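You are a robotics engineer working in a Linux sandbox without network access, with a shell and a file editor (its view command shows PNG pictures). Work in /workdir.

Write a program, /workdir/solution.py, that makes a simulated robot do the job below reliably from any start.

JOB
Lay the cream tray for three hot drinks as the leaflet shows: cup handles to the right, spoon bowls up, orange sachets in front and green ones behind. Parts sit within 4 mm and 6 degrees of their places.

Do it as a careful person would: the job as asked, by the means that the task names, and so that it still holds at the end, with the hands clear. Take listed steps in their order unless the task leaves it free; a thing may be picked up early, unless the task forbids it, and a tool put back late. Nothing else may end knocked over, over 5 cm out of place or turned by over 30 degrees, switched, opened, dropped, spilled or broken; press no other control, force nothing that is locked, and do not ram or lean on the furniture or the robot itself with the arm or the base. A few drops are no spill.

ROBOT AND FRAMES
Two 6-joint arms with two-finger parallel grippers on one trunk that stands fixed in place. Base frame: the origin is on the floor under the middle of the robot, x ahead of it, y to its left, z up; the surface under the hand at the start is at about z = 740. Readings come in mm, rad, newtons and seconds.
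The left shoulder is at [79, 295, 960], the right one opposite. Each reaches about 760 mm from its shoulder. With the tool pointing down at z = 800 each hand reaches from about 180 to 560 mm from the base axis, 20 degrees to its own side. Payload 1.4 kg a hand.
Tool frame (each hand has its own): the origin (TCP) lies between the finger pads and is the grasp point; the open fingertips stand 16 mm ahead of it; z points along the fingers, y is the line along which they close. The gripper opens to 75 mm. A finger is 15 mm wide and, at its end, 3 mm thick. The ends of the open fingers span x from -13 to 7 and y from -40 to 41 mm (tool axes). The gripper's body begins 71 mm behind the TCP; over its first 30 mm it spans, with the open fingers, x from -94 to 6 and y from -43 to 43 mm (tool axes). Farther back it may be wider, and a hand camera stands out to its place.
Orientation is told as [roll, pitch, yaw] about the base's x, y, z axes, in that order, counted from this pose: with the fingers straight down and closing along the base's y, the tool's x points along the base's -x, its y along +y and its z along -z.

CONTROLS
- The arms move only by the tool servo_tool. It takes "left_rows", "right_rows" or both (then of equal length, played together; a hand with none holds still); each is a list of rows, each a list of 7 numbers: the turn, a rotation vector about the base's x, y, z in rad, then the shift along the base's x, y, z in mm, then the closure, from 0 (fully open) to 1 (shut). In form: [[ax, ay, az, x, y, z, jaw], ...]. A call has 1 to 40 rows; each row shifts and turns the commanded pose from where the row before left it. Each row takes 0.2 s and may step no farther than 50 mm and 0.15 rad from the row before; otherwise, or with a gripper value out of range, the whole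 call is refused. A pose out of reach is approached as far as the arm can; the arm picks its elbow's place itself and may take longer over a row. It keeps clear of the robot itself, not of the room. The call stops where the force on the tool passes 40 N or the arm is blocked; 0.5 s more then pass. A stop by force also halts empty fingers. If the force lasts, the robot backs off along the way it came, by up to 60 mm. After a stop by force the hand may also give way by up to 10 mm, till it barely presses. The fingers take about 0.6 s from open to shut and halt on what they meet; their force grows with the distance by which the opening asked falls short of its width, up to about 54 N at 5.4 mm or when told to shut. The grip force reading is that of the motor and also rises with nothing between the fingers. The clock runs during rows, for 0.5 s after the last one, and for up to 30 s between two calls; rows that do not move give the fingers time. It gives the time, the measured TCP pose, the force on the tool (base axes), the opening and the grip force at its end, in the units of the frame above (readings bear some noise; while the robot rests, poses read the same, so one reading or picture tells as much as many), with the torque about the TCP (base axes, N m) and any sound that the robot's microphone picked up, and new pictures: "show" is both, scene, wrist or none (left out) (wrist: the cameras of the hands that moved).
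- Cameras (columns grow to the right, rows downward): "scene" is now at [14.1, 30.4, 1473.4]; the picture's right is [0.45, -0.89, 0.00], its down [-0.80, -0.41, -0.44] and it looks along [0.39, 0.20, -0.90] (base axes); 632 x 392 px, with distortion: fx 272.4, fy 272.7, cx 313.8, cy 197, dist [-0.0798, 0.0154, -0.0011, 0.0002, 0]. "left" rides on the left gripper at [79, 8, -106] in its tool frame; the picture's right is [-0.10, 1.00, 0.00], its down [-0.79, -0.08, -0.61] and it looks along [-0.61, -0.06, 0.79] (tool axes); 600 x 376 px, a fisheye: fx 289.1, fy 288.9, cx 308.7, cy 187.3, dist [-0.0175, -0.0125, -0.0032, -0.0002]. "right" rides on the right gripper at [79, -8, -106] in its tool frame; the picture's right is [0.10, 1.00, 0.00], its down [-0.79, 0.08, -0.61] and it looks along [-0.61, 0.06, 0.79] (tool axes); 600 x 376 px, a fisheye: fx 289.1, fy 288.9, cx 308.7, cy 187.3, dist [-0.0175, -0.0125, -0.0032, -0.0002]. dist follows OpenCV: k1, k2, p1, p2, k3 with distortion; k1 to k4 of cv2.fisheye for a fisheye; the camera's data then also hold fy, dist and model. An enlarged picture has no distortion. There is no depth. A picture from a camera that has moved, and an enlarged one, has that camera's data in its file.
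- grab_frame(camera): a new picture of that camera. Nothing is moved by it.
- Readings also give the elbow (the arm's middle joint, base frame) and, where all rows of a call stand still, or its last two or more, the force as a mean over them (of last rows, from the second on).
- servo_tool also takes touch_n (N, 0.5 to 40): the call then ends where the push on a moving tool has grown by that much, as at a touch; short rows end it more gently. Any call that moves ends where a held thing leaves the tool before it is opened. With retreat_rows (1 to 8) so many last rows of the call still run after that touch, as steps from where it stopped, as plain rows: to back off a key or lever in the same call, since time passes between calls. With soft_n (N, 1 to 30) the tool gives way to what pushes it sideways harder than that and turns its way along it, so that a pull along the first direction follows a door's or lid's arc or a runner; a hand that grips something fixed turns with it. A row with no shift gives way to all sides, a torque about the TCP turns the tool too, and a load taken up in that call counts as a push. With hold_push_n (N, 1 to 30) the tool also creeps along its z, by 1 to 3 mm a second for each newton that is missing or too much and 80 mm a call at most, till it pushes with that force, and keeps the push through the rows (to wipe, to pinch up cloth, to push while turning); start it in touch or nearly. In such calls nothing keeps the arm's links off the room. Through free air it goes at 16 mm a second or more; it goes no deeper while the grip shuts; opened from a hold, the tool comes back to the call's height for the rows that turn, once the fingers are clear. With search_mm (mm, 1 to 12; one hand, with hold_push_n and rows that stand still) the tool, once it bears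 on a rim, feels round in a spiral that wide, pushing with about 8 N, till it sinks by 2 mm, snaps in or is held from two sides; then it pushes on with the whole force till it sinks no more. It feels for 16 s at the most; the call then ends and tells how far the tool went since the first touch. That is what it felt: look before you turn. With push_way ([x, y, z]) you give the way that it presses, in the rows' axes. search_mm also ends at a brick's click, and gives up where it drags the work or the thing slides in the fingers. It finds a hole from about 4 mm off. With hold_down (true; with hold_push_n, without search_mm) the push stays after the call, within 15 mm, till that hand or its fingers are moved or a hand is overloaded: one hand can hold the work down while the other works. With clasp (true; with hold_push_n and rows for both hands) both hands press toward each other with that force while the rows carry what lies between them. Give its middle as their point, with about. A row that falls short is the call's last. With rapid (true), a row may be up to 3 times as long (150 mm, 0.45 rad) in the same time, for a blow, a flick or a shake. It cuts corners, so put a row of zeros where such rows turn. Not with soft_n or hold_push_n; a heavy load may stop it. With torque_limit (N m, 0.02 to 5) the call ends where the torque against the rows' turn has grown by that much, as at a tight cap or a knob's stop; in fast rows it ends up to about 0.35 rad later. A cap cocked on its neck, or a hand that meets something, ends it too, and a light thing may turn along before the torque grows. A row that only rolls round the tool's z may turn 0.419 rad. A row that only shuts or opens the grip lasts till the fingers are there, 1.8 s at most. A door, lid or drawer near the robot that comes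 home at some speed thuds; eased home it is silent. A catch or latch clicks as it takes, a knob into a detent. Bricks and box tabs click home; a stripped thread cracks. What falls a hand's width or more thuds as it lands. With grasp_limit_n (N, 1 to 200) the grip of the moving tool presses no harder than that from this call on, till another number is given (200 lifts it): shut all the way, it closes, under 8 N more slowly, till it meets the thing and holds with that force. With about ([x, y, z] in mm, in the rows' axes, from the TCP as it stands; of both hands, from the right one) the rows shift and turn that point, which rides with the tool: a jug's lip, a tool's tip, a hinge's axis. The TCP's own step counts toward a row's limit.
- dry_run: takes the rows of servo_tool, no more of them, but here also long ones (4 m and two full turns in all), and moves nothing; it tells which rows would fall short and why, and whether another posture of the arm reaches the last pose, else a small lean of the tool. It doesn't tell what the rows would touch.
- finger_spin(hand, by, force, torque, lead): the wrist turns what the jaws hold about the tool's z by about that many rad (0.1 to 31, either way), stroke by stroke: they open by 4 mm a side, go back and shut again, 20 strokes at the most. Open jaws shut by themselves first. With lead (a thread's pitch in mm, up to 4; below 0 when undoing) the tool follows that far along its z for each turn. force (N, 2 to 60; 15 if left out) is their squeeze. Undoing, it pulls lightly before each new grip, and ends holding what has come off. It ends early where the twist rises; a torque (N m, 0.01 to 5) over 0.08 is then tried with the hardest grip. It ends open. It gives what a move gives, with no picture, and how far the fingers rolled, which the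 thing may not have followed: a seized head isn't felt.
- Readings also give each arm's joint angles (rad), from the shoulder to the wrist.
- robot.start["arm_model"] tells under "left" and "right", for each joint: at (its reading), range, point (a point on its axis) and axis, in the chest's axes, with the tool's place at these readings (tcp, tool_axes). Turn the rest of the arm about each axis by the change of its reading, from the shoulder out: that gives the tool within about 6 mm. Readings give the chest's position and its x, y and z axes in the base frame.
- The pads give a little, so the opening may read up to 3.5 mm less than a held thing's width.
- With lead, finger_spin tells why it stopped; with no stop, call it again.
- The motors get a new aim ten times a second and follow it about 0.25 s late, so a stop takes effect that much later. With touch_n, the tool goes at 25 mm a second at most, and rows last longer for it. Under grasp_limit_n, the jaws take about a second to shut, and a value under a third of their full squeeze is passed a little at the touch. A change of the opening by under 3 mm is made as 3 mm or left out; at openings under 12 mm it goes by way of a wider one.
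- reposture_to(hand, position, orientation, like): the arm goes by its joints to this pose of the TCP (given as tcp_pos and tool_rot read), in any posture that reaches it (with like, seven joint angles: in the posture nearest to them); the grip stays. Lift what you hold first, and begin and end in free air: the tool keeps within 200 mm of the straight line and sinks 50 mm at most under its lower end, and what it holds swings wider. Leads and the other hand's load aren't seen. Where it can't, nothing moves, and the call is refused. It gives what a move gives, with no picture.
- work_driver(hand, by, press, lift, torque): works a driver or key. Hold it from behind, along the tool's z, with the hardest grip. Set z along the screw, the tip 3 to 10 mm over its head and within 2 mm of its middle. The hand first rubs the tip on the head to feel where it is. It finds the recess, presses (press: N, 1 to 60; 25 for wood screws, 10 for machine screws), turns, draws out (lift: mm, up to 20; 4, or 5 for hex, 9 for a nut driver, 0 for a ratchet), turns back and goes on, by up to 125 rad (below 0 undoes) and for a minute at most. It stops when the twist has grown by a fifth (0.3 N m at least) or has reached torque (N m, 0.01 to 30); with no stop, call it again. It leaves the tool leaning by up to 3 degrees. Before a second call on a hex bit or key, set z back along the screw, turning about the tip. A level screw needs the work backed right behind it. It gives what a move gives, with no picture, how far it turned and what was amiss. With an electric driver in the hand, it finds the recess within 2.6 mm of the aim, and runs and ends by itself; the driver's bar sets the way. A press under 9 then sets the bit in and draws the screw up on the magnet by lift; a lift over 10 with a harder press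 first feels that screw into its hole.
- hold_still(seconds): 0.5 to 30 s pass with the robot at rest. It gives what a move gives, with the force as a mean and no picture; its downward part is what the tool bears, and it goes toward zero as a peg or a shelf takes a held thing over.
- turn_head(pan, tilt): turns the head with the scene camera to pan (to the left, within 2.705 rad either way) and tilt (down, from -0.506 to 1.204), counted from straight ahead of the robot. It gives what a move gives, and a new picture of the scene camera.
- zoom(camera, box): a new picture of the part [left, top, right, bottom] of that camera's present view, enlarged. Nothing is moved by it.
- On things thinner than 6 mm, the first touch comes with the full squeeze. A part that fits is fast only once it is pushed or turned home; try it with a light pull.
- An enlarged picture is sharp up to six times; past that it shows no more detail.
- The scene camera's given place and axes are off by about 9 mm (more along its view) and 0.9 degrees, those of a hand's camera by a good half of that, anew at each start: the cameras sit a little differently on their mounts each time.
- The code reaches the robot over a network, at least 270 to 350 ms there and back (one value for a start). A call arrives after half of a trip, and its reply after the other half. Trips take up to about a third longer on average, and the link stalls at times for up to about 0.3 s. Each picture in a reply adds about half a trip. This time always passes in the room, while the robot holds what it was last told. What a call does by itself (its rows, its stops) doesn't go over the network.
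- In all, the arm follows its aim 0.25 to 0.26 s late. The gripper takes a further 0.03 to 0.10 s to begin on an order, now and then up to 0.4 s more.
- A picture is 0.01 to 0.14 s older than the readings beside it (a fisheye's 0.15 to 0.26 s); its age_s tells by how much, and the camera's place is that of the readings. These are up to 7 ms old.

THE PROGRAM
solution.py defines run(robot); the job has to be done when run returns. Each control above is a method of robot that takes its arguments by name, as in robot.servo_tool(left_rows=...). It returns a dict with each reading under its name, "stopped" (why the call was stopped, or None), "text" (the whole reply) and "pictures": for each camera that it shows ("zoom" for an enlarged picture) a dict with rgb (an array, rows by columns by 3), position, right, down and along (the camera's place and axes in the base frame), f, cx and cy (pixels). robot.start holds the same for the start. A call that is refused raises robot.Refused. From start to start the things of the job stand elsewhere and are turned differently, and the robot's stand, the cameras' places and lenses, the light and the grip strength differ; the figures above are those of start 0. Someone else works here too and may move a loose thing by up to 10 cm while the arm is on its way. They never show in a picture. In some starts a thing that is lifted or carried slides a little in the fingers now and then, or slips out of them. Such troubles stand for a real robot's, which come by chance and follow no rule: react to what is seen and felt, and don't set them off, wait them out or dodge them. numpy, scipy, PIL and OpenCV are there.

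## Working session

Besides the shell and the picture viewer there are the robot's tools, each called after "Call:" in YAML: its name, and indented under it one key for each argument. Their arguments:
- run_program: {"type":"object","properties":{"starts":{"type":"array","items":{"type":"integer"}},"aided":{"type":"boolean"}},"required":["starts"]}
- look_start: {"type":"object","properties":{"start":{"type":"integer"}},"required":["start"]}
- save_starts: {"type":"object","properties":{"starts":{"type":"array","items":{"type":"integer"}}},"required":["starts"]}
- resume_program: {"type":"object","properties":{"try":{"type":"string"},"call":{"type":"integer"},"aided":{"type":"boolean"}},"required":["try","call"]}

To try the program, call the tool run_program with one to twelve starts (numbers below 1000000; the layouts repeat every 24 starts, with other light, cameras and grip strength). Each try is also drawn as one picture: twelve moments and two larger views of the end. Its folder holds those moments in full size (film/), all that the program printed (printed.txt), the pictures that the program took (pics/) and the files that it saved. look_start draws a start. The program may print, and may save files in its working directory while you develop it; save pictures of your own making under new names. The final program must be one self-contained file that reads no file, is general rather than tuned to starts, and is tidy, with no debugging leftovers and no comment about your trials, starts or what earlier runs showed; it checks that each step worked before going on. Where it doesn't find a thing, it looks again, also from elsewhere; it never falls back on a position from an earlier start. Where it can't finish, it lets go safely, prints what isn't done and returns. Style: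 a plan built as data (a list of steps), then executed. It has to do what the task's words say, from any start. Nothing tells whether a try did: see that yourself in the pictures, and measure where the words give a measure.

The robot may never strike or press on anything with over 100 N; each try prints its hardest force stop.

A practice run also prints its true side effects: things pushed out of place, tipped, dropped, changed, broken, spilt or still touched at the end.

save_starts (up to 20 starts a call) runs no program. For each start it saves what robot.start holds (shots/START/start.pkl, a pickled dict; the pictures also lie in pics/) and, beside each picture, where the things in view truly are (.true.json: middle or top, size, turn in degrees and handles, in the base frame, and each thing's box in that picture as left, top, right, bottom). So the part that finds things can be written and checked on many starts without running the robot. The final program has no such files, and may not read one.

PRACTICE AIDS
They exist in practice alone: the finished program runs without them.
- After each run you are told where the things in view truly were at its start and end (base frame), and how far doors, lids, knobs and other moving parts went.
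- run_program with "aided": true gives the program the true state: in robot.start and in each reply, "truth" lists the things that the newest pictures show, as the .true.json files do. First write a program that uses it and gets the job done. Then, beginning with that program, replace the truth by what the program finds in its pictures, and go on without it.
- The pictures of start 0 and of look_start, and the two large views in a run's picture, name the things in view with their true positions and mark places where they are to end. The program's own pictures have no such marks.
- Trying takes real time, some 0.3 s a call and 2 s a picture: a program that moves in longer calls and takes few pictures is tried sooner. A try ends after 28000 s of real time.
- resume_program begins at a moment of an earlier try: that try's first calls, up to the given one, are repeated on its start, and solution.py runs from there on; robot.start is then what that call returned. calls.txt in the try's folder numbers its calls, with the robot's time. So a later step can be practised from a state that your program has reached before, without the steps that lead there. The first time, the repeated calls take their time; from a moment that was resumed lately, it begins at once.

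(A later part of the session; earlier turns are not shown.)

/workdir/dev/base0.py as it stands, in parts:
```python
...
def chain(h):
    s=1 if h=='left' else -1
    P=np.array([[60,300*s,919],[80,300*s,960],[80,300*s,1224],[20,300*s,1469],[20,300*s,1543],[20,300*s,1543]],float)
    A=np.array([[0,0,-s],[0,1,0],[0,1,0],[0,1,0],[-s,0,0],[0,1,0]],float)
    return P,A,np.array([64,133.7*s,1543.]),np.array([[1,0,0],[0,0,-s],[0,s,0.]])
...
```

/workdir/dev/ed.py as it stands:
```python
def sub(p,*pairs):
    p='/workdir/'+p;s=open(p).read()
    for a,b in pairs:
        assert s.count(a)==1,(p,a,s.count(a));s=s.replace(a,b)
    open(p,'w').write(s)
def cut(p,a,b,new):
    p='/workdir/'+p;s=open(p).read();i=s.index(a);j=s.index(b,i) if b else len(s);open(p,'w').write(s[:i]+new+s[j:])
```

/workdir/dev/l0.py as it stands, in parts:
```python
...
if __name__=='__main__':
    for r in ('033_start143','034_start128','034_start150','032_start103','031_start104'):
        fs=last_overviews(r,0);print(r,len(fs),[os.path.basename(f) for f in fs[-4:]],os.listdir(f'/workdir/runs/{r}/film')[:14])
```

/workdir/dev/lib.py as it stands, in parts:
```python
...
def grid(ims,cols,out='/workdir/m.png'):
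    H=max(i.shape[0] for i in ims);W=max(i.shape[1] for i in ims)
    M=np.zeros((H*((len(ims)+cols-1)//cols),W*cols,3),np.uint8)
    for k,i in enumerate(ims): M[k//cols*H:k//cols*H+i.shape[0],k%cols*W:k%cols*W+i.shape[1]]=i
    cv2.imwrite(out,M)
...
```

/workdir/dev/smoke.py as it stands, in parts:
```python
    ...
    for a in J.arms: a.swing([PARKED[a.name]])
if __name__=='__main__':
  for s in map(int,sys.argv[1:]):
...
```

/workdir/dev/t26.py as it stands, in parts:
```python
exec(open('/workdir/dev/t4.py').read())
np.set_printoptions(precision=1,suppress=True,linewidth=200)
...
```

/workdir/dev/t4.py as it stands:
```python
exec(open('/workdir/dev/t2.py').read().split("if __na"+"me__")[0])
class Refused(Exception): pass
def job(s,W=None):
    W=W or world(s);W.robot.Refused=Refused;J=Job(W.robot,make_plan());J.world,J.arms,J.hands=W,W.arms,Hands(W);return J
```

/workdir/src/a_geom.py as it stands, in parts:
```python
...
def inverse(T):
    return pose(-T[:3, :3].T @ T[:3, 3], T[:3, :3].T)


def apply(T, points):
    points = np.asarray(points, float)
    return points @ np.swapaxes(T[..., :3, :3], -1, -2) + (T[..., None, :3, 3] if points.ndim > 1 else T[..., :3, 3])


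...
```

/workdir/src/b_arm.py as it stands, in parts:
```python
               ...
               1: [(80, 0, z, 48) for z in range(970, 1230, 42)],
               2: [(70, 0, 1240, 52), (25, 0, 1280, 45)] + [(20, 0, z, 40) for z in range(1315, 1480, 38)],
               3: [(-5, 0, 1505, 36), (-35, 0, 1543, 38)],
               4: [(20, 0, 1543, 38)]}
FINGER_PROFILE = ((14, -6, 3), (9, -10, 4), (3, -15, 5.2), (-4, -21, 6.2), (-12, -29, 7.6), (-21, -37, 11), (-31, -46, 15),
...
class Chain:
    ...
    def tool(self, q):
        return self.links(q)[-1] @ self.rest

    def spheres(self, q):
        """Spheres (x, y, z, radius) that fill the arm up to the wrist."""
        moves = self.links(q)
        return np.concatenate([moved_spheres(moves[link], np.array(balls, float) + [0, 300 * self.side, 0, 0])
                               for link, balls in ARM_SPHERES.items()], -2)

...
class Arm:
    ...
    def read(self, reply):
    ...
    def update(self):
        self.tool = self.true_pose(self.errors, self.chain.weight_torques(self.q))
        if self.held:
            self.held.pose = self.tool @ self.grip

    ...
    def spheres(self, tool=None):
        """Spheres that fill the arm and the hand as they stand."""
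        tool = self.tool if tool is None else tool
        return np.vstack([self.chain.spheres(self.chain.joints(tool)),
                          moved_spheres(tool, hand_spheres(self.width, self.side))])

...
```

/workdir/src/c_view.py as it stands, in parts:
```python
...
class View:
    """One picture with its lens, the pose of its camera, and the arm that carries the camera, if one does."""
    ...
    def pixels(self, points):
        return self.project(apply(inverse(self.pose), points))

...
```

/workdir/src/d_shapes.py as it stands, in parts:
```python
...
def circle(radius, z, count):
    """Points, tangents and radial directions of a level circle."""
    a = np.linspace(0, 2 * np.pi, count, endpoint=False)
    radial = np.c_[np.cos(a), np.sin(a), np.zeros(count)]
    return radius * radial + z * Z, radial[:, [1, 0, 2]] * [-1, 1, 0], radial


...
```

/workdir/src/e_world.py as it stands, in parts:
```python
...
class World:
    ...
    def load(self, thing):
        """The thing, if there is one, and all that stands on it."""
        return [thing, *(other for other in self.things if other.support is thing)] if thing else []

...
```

```bash
cd /workdir; cat src/c_view.py; cat dev/lib.py dev/fake.py
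```

```text
# ------------------------------------------------------------------ pictures and edge fitting

class View:
    """One picture with its lens, the pose of its camera, and the arm that carries the camera, if one does."""

    def __init__(self, picture, camera=None, arm=None):
        self.rgb = np.asarray(picture["rgb"], np.float32)
        self.height, self.width = self.rgb.shape[:2]
        axes = np.array([picture["right"], picture["down"], picture["along"]], float).T
        self.pose = pose(picture["position"], Rotation.from_matrix(axes).as_matrix()) if camera is None else camera
        self.arm, self.gradients = arm, {}
        self.focal = np.array([picture["f"], picture.get("fy", picture["f"])], float)
        self.centre = np.array([picture["cx"], picture["cy"]], float) - 0.5
        self.fisheye = picture.get("model") == "fisheye"
        self.dist = np.asarray(picture.get("dist", np.zeros(5)), float)

    def project(self, P):
        """Camera coordinates to pixels; what lies out of the lens's field gets far-off pixels."""
        k, xy, z = self.dist, P[..., :2], P[..., 2:]
        if self.fisheye:
            r = np.maximum(np.hypot(xy[..., :1], xy[..., 1:]), 1e-9)
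            t = np.minimum(np.arctan2(r, z), 1.5)
            t2 = t * t
            xy = xy / r * t * (1 + t2 * (k[0] + t2 * (k[1] + t2 * (k[2] + t2 * k[3]))))
        else:
            xy = xy / np.maximum(z, 1.0)
        if k.any() and not self.fisheye:
            r2 = np.minimum((xy * xy).sum(-1, keepdims=True), 3.0)
            x, y = xy[..., :1], xy[..., 1:]
            skew = np.concatenate([2 * k[2] * x * y + k[3] * (r2 + 2 * x * x),
                                   k[2] * (r2 + 2 * y * y) + 2 * k[3] * x * y], -1)
            xy = xy * (1 + r2 * (k[0] + r2 * k[1])) + skew
        return xy * self.focal + self.centre

    def pixels(self, points):
        return self.project(apply(inverse(self.pose), points))

    def rays(self, pixels):
        """Pixels to unit directions in camera coordinates."""
        pixels = np.asarray(pixels, float)
        guess = (pixels - self.centre) / self.focal
        for _ in range(12):
            r = np.maximum(np.linalg.norm(guess, axis=-1, keepdims=True), 1e-9)
            d = (np.concatenate([guess / r * np.sin(r), np.cos(r)], -1) if self.fisheye
                 else np.concatenate([guess, np.ones_like(r)], -1))
            guess = guess + (pixels - self.project(100 * d)) / self.focal
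        return unit(d)

    def sample(self, pixels, image=None):
        uv = np.asarray(pixels, np.float32)
        flat = uv.reshape(-1, 2)
        padded = np.pad(flat, ((0, -len(flat) % 256), (0, 0))).reshape(-1, 256, 2)
        out = cv2.remap(self.rgb if image is None else image, padded, None, cv2.INTER_LINEAR,
                        borderMode=cv2.BORDER_REPLICATE)
        return out.reshape(-1, *out.shape[2:])[:len(flat)].reshape(*uv.shape[:-1], *out.shape[2:])

    def gradient(self, kind, blur):
        """For each pixel the way in which an edge of this kind would face outward; its length tends to 1."""
        if (kind, blur) not in self.gradients:
            image = cv2.GaussianBlur(self.rgb, (0, 0), blur) + 10
            light = image.sum(-1, keepdims=True)
            if kind in (ANY, WHITE):
                planes = np.log(image) / 2
            elif kind in (DARK, BLACK, BRIGHT):
                planes = np.log(light) / (-2 if kind == BRIGHT else 2)
            else:
                planes = -(image @ HUES[kind])[..., None] / light
            g = np.stack(np.gradient(planes, axis=(1, 0)), -1) * 3 * blur
            length = np.linalg.norm(g, axis=-1, keepdims=True)
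            strongest = length.argmax(2)[:, :, None]
            self.gradients[kind, blur] = np.take_along_axis(g / (0.05 + length), strongest, 2)[:, :, 0].astype(np.float32)
        return self.gradients[kind, blur]

    def shows(self, pixels, border=3):
        u, v = pixels[..., 0], pixels[..., 1]
        inside = (u >= border) & (u < self.width - border) & (v >= border) & (v < self.height - border)
        return inside & (np.hypot(u - self.centre[0], v - self.centre[1]) < self.focal[0]) if self.fisheye else inside


# What changes across an edge, from its inner to its outer side: anything, the brightness, or the thing's colour.
ANY, DARK, BRIGHT, WHITE, BLACK, RED, GREEN, BLUE, YELLOW, ORANGE, PURPLE = range(11)
COLOURS = {"white": WHITE, "black": BLACK, "red": RED, "green": GREEN, "blue": BLUE, "yellow": YELLOW,
           "orange": ORANGE, "purple": PURPLE}
HUES = np.array([[0, 0, 0]] * 5 + [[1, -.5, -.5], [-.35, 1, -.65], [-.9, -.1, 1], [.75, .25, -1], [1, -.15, -.85],
                                   [.15, -1, .85]], np.float32)


def colour_share(rgb, kind):
    """The share of these samples, which are scaled so that white is about 1, that show the colour."""
    light = rgb.mean(-1)
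    chroma = (rgb - light[..., None]) / (3 * light[..., None] + 0.15)
    strength = np.linalg.norm(chroma, axis=-1)
    if kind == WHITE:
        return np.mean((strength < 0.06) & (light > 0.2), -1)
    if kind == BLACK:
        return np.mean((strength < 0.06) & (light < 0.33), -1)
    return np.mean((strength > 0.05) & (chroma @ unit(HUES[kind]) > 0.85 * strength), -1)


@dataclass
class Edges:
    """Points on a model's edges, with their tangents, outward directions, kinds and weights."""
    at: np.ndarray
    along: np.ndarray
    out: np.ndarray
    kind: np.ndarray
    weight: np.ndarray

    @staticmethod
    def of(at, along, out, kind, weight=1.0):
        n = len(at)
        return Edges(at, np.broadcast_to(along, (n, 3)), np.broadcast_to(out, (n, 3)),
                     np.broadcast_to(kind, n), np.broadcast_to(weight, n).astype(float))

    @staticmethod
    def join(parts):
        return Edges(*(np.concatenate([getattr(p, name) for p in parts]) for name in Edges.__annotations__))

    def __len__(self):
        return len(self.at)

    def __getitem__(self, chosen):
        return Edges(*(getattr(self, name)[chosen] for name in Edges.__annotations__))

    def thinned(self, count):
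        return self[np.linspace(0, len(self) - 1, min(count, len(self))).astype(int)]

    def moved(self, T):
        R = T[:3, :3].T
        return Edges(apply(T, self.at), self.along @ R, self.out @ R, self.kind, self.weight)


def edge_pixels(view, edges):
    """Pixels and outward unit normals of edges given in the base frame."""
    uv = view.pixels(edges.at)
    tangent = unit(view.pixels(edges.at + 0.3 * edges.along) - uv)
    normal = tangent[:, ::-1] * [1, -1]
    side = ((view.pixels(edges.at + 0.3 * edges.out) - uv) * normal).sum(1)
    return uv, normal * np.where(side < 0, -1, 1)[:, None]


def edge_strength(inner, outer, kind):
    """How well the colours (edges, samples, 3) on the two sides suit each kind of edge; 0.1 is a plain one."""
    light_in, light_out = inner.sum(-1) + 30, outer.sum(-1) + 30
    hue, kind = HUES[kind][:, None], kind[:, None]
    tint = (inner * hue).sum(-1) / light_in - (outer * hue).sum(-1) / light_out
    rise = (light_out - light_in) / (light_in + light_out)
    change = np.abs(outer - inner).sum(-1) / (light_in + light_out)
    return np.select([(kind == ANY) | (kind == WHITE), (kind == DARK) | (kind == BLACK), kind == BRIGHT],
                     [change, rise, -rise], tint + 0.2 * change)


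def find_edges(view, uv, normal, kind, reach):
    """Offset along each normal of the likeliest edge within reach (pixels), and its strength."""
    step = 0.5
    count = int(np.ceil(reach / step)) + 3
    offsets = np.arange(-count, count + 1) * step
    line = uv[:, None] + offsets[:, None] * normal[:, None]
    across = normal[:, None, ::-1] * [1, -1]
    profile = sum(view.sample(line + s * across) for s in (-1.5, -.5, .5, 1.5)) / 4
    strength = edge_strength(profile[:, :-4], profile[:, 4:], kind)
    slope = np.linalg.norm(profile[:, 4:] - profile[:, :-4], axis=-1)
    offsets = offsets[2:-2]
    peak = (slope[:, 1:-1] >= slope[:, :-2]) & (slope[:, 1:-1] > slope[:, 2:])
    merit = np.sqrt(np.maximum(strength[:, 1:-1], 0)) * peak * np.exp(-0.5 * (offsets[1:-1] / reach) ** 2)
    best = merit.argmax(1) + 1
    rows = np.arange(len(uv))
    a, b, c = slope[rows, best - 1], slope[rows, best], slope[rows, best + 1]
    fine = np.clip(0.5 * (a - c) / np.minimum(a - 2 * b + c, -1e-6), -.5, .5)
    return offsets[best] + fine * step, np.where(merit.max(1) > 0, strength[rows, best], 0)


def edge_merit(view, uv, normal, kind, blur):
    """How well edges would suit the picture at the pixels (edges, trials, 2): a change across and none along."""
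    merit = np.zeros(uv.shape[:2])
    for k in np.unique(kind):
        g, n = view.sample(uv[kind == k], view.gradient(k, blur)), normal[kind == k, None]
        across = g[..., 0] * n[..., 0] + g[..., 1] * n[..., 1]
        along = g[..., 0] * n[..., 1] - g[..., 1] * n[..., 0]
        merit[kind == k] = (np.abs(across) if k in (ANY, WHITE) else across) - 0.8 * np.abs(along)
    return merit


def best_shift(view, edges, reach):
    """The shift in the picture, within reach (pixels), that brings the edges best onto the picture's."""
    if len(edges) < 8:
        return np.zeros(2)
    edges = edges.thinned(200)
    uv, normal = edge_pixels(view, edges)
    axis = np.arange(-reach, reach + 0.1, 1.5)
    shifts = np.stack(np.meshgrid(axis, axis), -1).reshape(-1, 2)
    at = uv[:, None] + shifts
    merit = edges.weight @ (edge_merit(view, at, normal, edges.kind, 1.2) * view.shows(at, 0))
    return shifts[(merit * (1 - 0.15 * (shifts ** 2).sum(1) / reach ** 2)).argmax()]


@dataclass(eq=False)
class Fit:
    x: np.ndarray
    covariance: np.ndarray
    tally: dict

    def seen(self, thing):
        """How many edge points of the thing should be in view."""
        return self.tally[thing][1]

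    def support(self, thing):
        """The share of them that the pictures bear out."""
        return self.tally[thing][0] / max(self.seen(thing), 10)


NEAR, WIDE, VERY_WIDE = (4, 2.5, 1.5), (9, 6, 4, 2.5, 1.5), (14, 12, 9, 6, 4, 2.5, 1.5)


def fit_edges(pairs, outline, assume, prior, reaches, start=None):
    """Find the parameters for which the things' outlines lie on the edges in the views.

    `pairs` are (view, thing); `outline(view, thing)` gives the visible edges in the thing's frame; `assume(x)` sets
    the poses of views and things for parameters x, whose prior has zero mean and this covariance.
    """
    stiffness = np.linalg.inv(prior)
    x = np.zeros(len(prior)) if start is None else np.array(start, float)
    for reach in reaches:
        probes = []
        for step in 0.01 * np.eye(len(x)):
            assume(x + step)
            probes.append([inverse(view.pose) @ thing.pose for view, thing in pairs])
        assume(x)
        rows, gaps, weights, owners = [np.zeros((0, len(x)))], [[]], [[]], [[]]
        for i, (view, thing) in enumerate(pairs):
            edges = outline(view, thing)
            if len(edges):
                uv, normal = edge_pixels(view, edges.moved(thing.pose))
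                gap, strength = find_edges(view, uv, normal, edges.kind, reach)
                moved = view.project(apply(np.array([probe[i] for probe in probes]), edges.at))
                rows.append(((moved - uv) * normal).sum(-1).T / 0.01)
                gaps.append(gap)
                weights.append(edges.weight * np.clip((strength - 0.012) / 0.05, 0, 1))
                owners.append(np.full(len(edges), i))
        J, gap, weight, owner = np.vstack(rows), *map(np.concatenate, (gaps, weights, owners))
        dx = np.zeros(len(x))
        for scale in reach * np.array([1, .7, .5, .35, .35]):
            w = weight / (1 + ((gap - J @ dx) / scale) ** 2) ** 2 / (1.0 + 0.25 * reach) ** 2
            information = J.T @ (J * w[:, None]) + stiffness
            dx = np.linalg.solve(information, J.T @ (w * gap) - stiffness @ x)
        x = x + dx
    assume(x)
    good = (np.abs(gap - J @ dx) < 1.2) & (weight > 0.12)
    tally = {thing: np.zeros(2) for _, thing in pairs}
    for i, (_, thing) in enumerate(pairs):
        tally[thing] += good[owner == i].sum(), (owner == i).sum()
    return Fit(x, np.linalg.inv(information), tally)

import pickle,glob,os,sys,time
os.environ.setdefault('OMP_NUM_THREADS','1');os.environ.setdefault('OPENBLAS_NUM_THREADS','1')
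for f in sorted(glob.glob('/workdir/src/*.py')): exec(compile(open(f).read(),f,'exec'))
exec(open('/workdir/dev/fake.py').read())
np.set_printoptions(precision=2,suppress=True,linewidth=170)
def draw(W,view,things,s=1.0,gamma=.7,crop=None):
    im=cv2.resize((255*(view.rgb[...,::-1]/255)**gamma).astype(np.uint8),None,fx=s,fy=s,interpolation=cv2.INTER_CUBIC)
    for t in things:
        e=W.outline(view,t)
        if len(e)==0: continue
        uv,n=edge_pixels(view,e.moved(t.pose));gap,st=find_edges(view,uv,n,e.kind,1.5)
        for u,g,k in zip(uv,gap,st): cv2.circle(im,tuple(np.round(((u+.5)*s-.5)*16).astype(int)),16,(255,0,255) if abs(g)<1 and k>.02 else (0,255,255),-1,cv2.LINE_AA,4)
    if crop is not None:
        c=(view.pixels(crop[0])*s).astype(int);r=crop[1];im=np.pad(im,((r,r),(r,r),(0,0)));c=np.clip(c,0,[im.shape[1]-2*r,im.shape[0]-2*r]);im=im[c[1]:c[1]+2*r,c[0]:c[0]+2*r]
    return im
def grid(ims,cols,out='/workdir/m.png'):
    H=max(i.shape[0] for i in ims);W=max(i.shape[1] for i in ims)
    M=np.zeros((H*((len(ims)+cols-1)//cols),W*cols,3),np.uint8)
    for k,i in enumerate(ims): M[k//cols*H:k//cols*H+i.shape[0],k%cols*W:k%cols*W+i.shape[1]]=i
    cv2.imwrite(out,M)
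import json
def pic(path):
    d=json.load(open(path[:-4]+'.json'));d['rgb']=cv2.imread(path)[...,::-1];return d
# offline stand-in for the scene camera: zooms are resampled from survey tiles
def survey_path(s):
    for d in sorted(glob.glob(f'/workdir/runs/*_start{s}/log.pkl'),reverse=True):
        if os.path.basename(os.path.dirname(d))[:3] in SURVEY_RUNS: return d
SURVEY_RUNS=('010','011','012')
class FakeScene:
    def __init__(self,s):
        self.L=pickle.load(open(survey_path(s),'rb'));self.scene=View(self.L['scene']);self.tiles=[View(t) for t in self.L['tiles']]
        self.start=dict(self.L['reply'],pictures={'scene':self.L['scene']});self.truth=self.L['truth'];self.n=0
    def render(self,f,cx,cy,w,h):
        v,u=np.mgrid[:h,:w];P=np.stack([(u+.5-cx)/f,(v+.5-cy)/f,np.ones((h,w))],-1)*100
        out=self.scene.sample(self.scene.project(P))
        for t in self.tiles:
            uv=t.project(P);ok=t.shows(uv,1)
            if ok.any():
                im=t.rgb if f>.7*t.focal[0] else cv2.GaussianBlur(t.rgb,(0,0),.4*t.focal[0]/f)
                out[ok]=t.sample(uv[ok],im)
        return dict(self.L['tiles'][0],rgb=out.astype(np.uint8),f=f,cx=cx,cy=cy)
    def zoom(self,camera,box):
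        self.n+=1
        d=self.scene.rays(np.array([[box[0],box[1]],[box[2],box[3]],[box[0],box[3]],[box[2],box[1]]])-.5);p=d[:,:2]/d[:,2:]
        lo,hi=p.min(0),p.max(0);f=632/(hi-lo).max();w,h=np.round((hi-lo)*f).astype(int)
        return dict(self.start,pictures={'zoom':self.render(f,-lo[0]*f,-lo[1]*f,w,h)})
    def grab_frame(self,camera): return self.start
    def turn_head(self,pan,tilt): return self.start
```

```bash
cd /workdir; cat > dev/n0.py <<'EOF'
exec(open('/workdir/dev/t4.py').read())
def overviews(run):
    fs=sorted(glob.glob(f'/workdir/runs/{run}/pics/*_zoom.json'),key=lambda f:int(os.path.basename(f).split('_')[0]));D=[json.load(open(f)) for f in fs];key=[(round(d['f']),round(d['cx']),round(d['cy'])) for d in D]
    c=Counter(zip(key,key[1:])).most_common(1)[0][0]
    return [(fs[i][:-5]+'.png',fs[i+1][:-5]+'.png') for i in range(len(fs)-1) if (key[i],key[i+1])==c]
def change(new,old):
    a,b=(np.log(cv2.GaussianBlur(v.rgb,(0,0),1.0)+20) for v in (new,old));d=a-b
    d=d-cv2.GaussianBlur(d,(0,0),5)
    return np.abs(d).max(-1)
if __name__=='__main__':
    ims=[]
    for run,n in [('035_start145',740),('033_start143',449),('034_start128',498),('034_start150',529),('032_start103',441),('031_start104',1234)]:
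        O=overviews(run);nums=[int(os.path.basename(o[0]).split('_')[0]) for o in O];print(run,nums)
        k=min(range(len(O)),key=lambda i:abs(nums[i]-n))
        if run=='035_start145': k=len(O)-3
        for j in (0,1):
            new,old=View(pic(O[k][j])),View(pic(O[k-1][j]));c=change(new,old);print(new.rgb.shape,np.percentile(c,[50,90,99]).round(3))
            if j==(0 if run in('034_start150',) else 1): ims+=[new.rgb[...,::-1].astype(np.uint8),np.repeat(np.clip(c*2000,0,255)[...,None],3,2).astype(np.uint8)]
    grid([cv2.resize(i,None,fx=.62,fy=.62,interpolation=cv2.INTER_AREA) for i in ims],4)
EOF
python3 dev/n0.py
```

```text
035_start145 [12, 64, 130, 193, 253, 313, 373, 433, 495, 552, 615, 663, 726, 742, 756]
(389, 632, 3) [0.01 0.02 0.14]
(389, 632, 3) [0.01 0.02 0.04]
033_start143 [12, 64, 123, 229, 318, 379, 445, 447, 449]
(389, 632, 3) [0.01 0.03 0.07]
(389, 632, 3) [0.01 0.03 0.06]
034_start128 [12, 66, 122, 237, 304, 413, 492, 494, 496, 498]
(389, 632, 3) [0.01 0.01 0.02]
(389, 632, 3) [0.01 0.01 0.03]
034_start150 [12, 66, 121, 238, 358, 435, 498, 521, 523, 525, 527, 529]
(389, 632, 3) [0.01 0.02 0.05]
(389, 632, 3) [0.01 0.03 0.04]
032_start103 [11, 63, 147, 210, 250, 310, 369, 431, 434, 437, 440]
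(389, 632, 3) [0.01 0.02 0.05]
(389, 632, 3) [0.01 0.03 0.05]
031_start104 [8, 71, 138, 202, 259, 317, 378, 437, 493, 551, 598, 662, 756, 820, 906, 973, 1060, 1120, 1170, 1205, 1219, 1227]
(389, 632, 3) [0.   0.01 0.02]
(389, 632, 3) [0.01 0.01 0.02]
```

View /workdir/m.png

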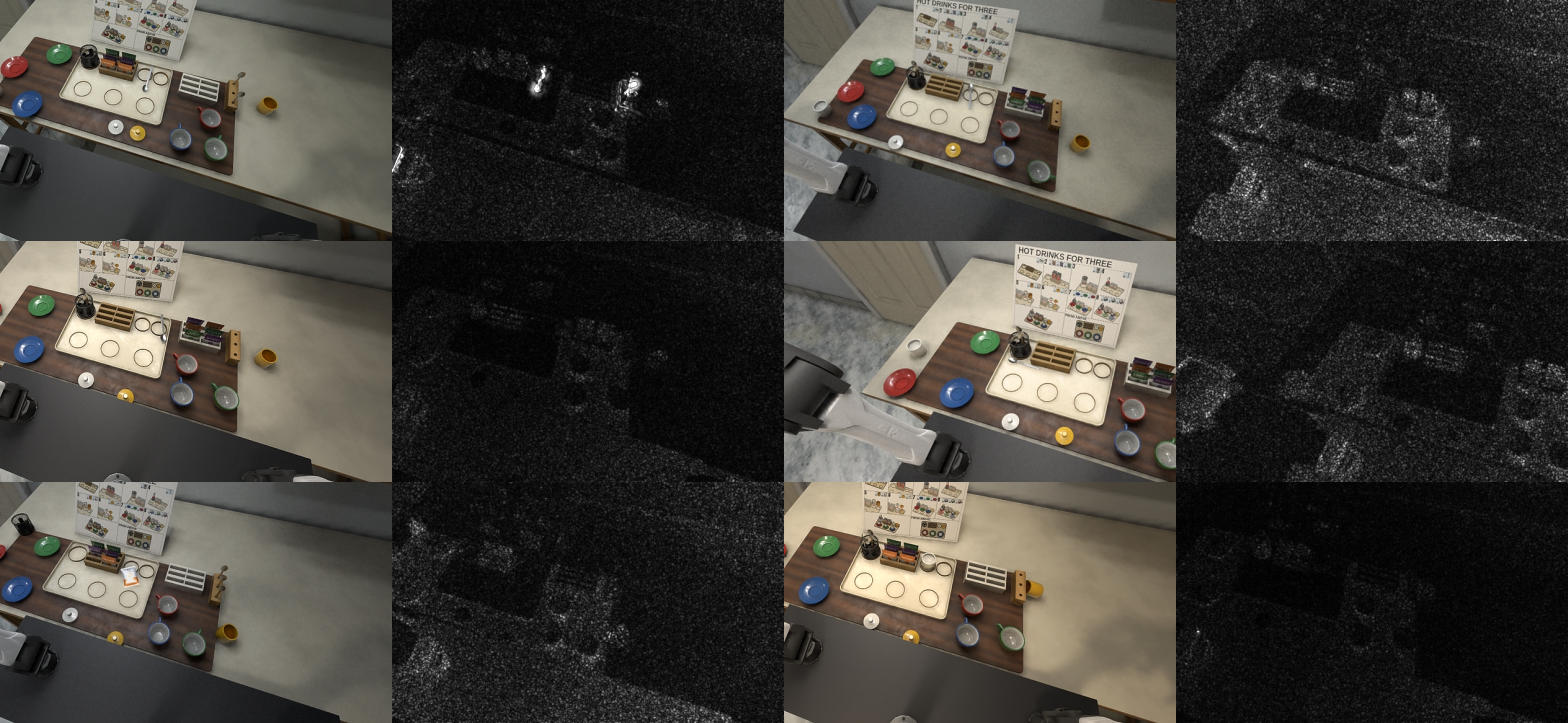

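```bash
cd /workdir; cat > dev/n1.py <<'EOF'
exec(open('/workdir/dev/n0.py').read().split("if __na"+"me__")[0])
run='035_start109';W=load(f'{run}/end.pkl',13);F=np.load(f'/workdir/runs/{run}/forces.npy')
O=overviews(run);nums=[int(os.path.basename(o[0]).split('_')[0]) for o in O];print(nums)
import re
L=open(f'/workdir/runs/{run}/calls.txt').read().splitlines()
ims=[]
k=[i for i,n in enumerate(nums) if n>1800][0]
for kk in range(k,len(O)):
    v=View(pic(O[kk][0]),W.scene.pose)
    if kk==k or v.rgb[60:200,200:400].mean()<.8*ref: print(nums[kk]);last=v
    if kk==k: ref=v.rgb[60:200,200:400].mean()
q=F[(F[:,0]<=1768)&(F[:,1]==1)][-1];print(q)
a=W.arms[0];a.q=np.delete(q[2:9],2);a.reading=a.chain.tool(a.q);a.update();a.width=5
im=cv2.resize((255*(last.rgb[...,::-1]/255)**.7).astype(np.uint8),None,fx=2,fy=2)
for s in a.spheres():
    c=last.pixels(s[:3]);r=s[3]/apply(inverse(last.pose),s[:3])[2]*last.focal[0]
    if r>0 and s[3]>14: cv2.circle(im,tuple((2*c).astype(int)),int(2*r),(0,255,0),1)
cv2.imwrite('/workdir/m.png',im)
EOF
python3 dev/n1.py; grep -n "zoom" runs/035_start109/calls.txt | awk -F: '$1>1755 && $1<1790'
```

```text
[12, 64, 133, 200, 269, 331, 420, 484, 541, 603, 661, 721, 768, 864, 933, 1001, 1095, 1134, 1227, 1296, 1363, 1365, 1367, 1443, 1529, 1600, 1645, 1717, 1756, 1802, 1846, 1911, 2003, 2049, 2094, 2139, 2184, 2227, 2286, 2363, 2433, 2502, 2539, 2608, 2648, 2715, 2786, 2854, 2928, 2966, 3006, 3047, 3087, 3126, 3192, 3236, 3283, 3341, 3380, 3445]
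1802
[1765.      1.      0.47    0.92    0.      1.06    0.75    1.26   -0.47    0.5    -0.6    -2.4 ]
1766:1766 3308.3 s zoom
1767:1767 3308.7 s zoom
1768:1768 3309.5 s zoom
1769:1769 3310.0 s zoom
1770:1770 3311.4 s zoom
1771:1771 3314.1 s zoom
1772:1772 3314.9 s zoom
1773:1773 3316.2 s zoom
1774:1774 3317.1 s zoom
1775:1775 3318.5 s zoom
1776:1776 3321.2 s zoom
1777:1777 3322.0 s zoom
```

View /workdir/m.png

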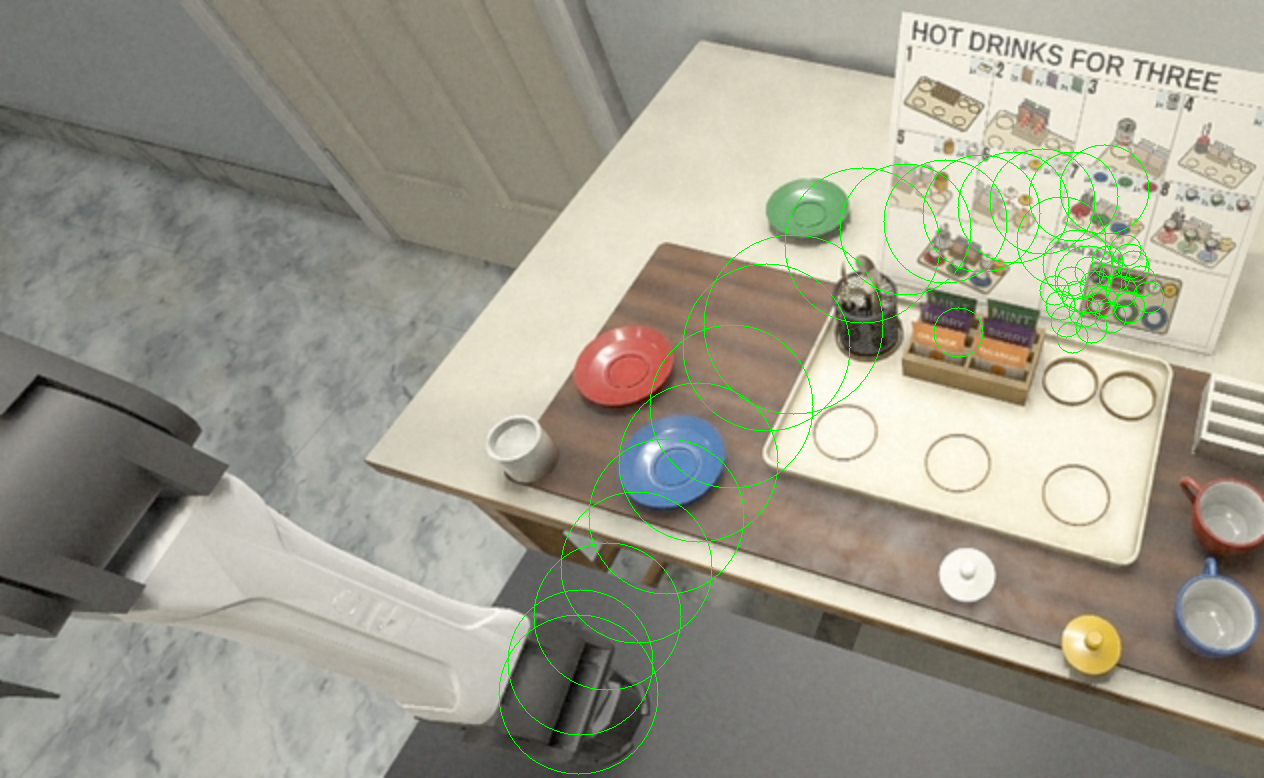

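```bash
cd /workdir; sed -i 's/if n>1800/if n>1840/; s/if kk==k or v.rgb.*: print/if kk==k: print/' dev/n1.py; sed -i "s/fx=2,fy=2/fx=1.4,fy=1.4/; s/(2\*c)/(1.4*c)/; s/int(2\*r)/int(1.4*r)/" dev/n1.py; python3 dev/n1.py | tail -2
```

```text
1846
[1765.      1.      0.47    0.92    0.      1.06    0.75    1.26   -0.47    0.5    -0.6    -2.4 ]
```

View /workdir/m.png

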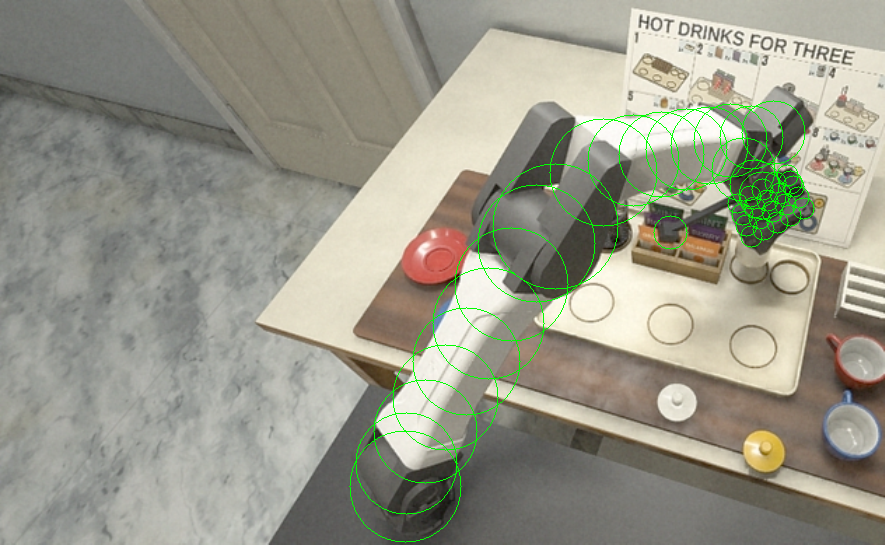

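```bash
cd /workdir; cp -r src src_bak_0630; cat > dev/e.py <<'EOF'
from ed import *
sub('src/b_arm.py',
("""               2: [(70, 0, 1240, 52), (25, 0, 1280, 45)] + [(20, 0, z, 40) for z in range(1315, 1480, 38)],
               3: [(-5, 0, 1505, 36), (-35, 0, 1543, 38)],
""","""               2: [(x, y, z, 36) for x, z in ((80, 1224), (48, 1256), (16, 1290)) for y in (-26, 26)]
               + [(20, 0, z, 40) for z in range(1315, 1480, 38)],
               3: [(-5, 0, 1505, 38), (-42, 0, 1543, 42)],
"""))
EOF
cd dev; python3 e.py; cd ..; python3 dev/n1.py | tail -1
```

```text
[1765.      1.      0.47    0.92    0.      1.06    0.75    1.26   -0.47    0.5    -0.6    -2.4 ]
```

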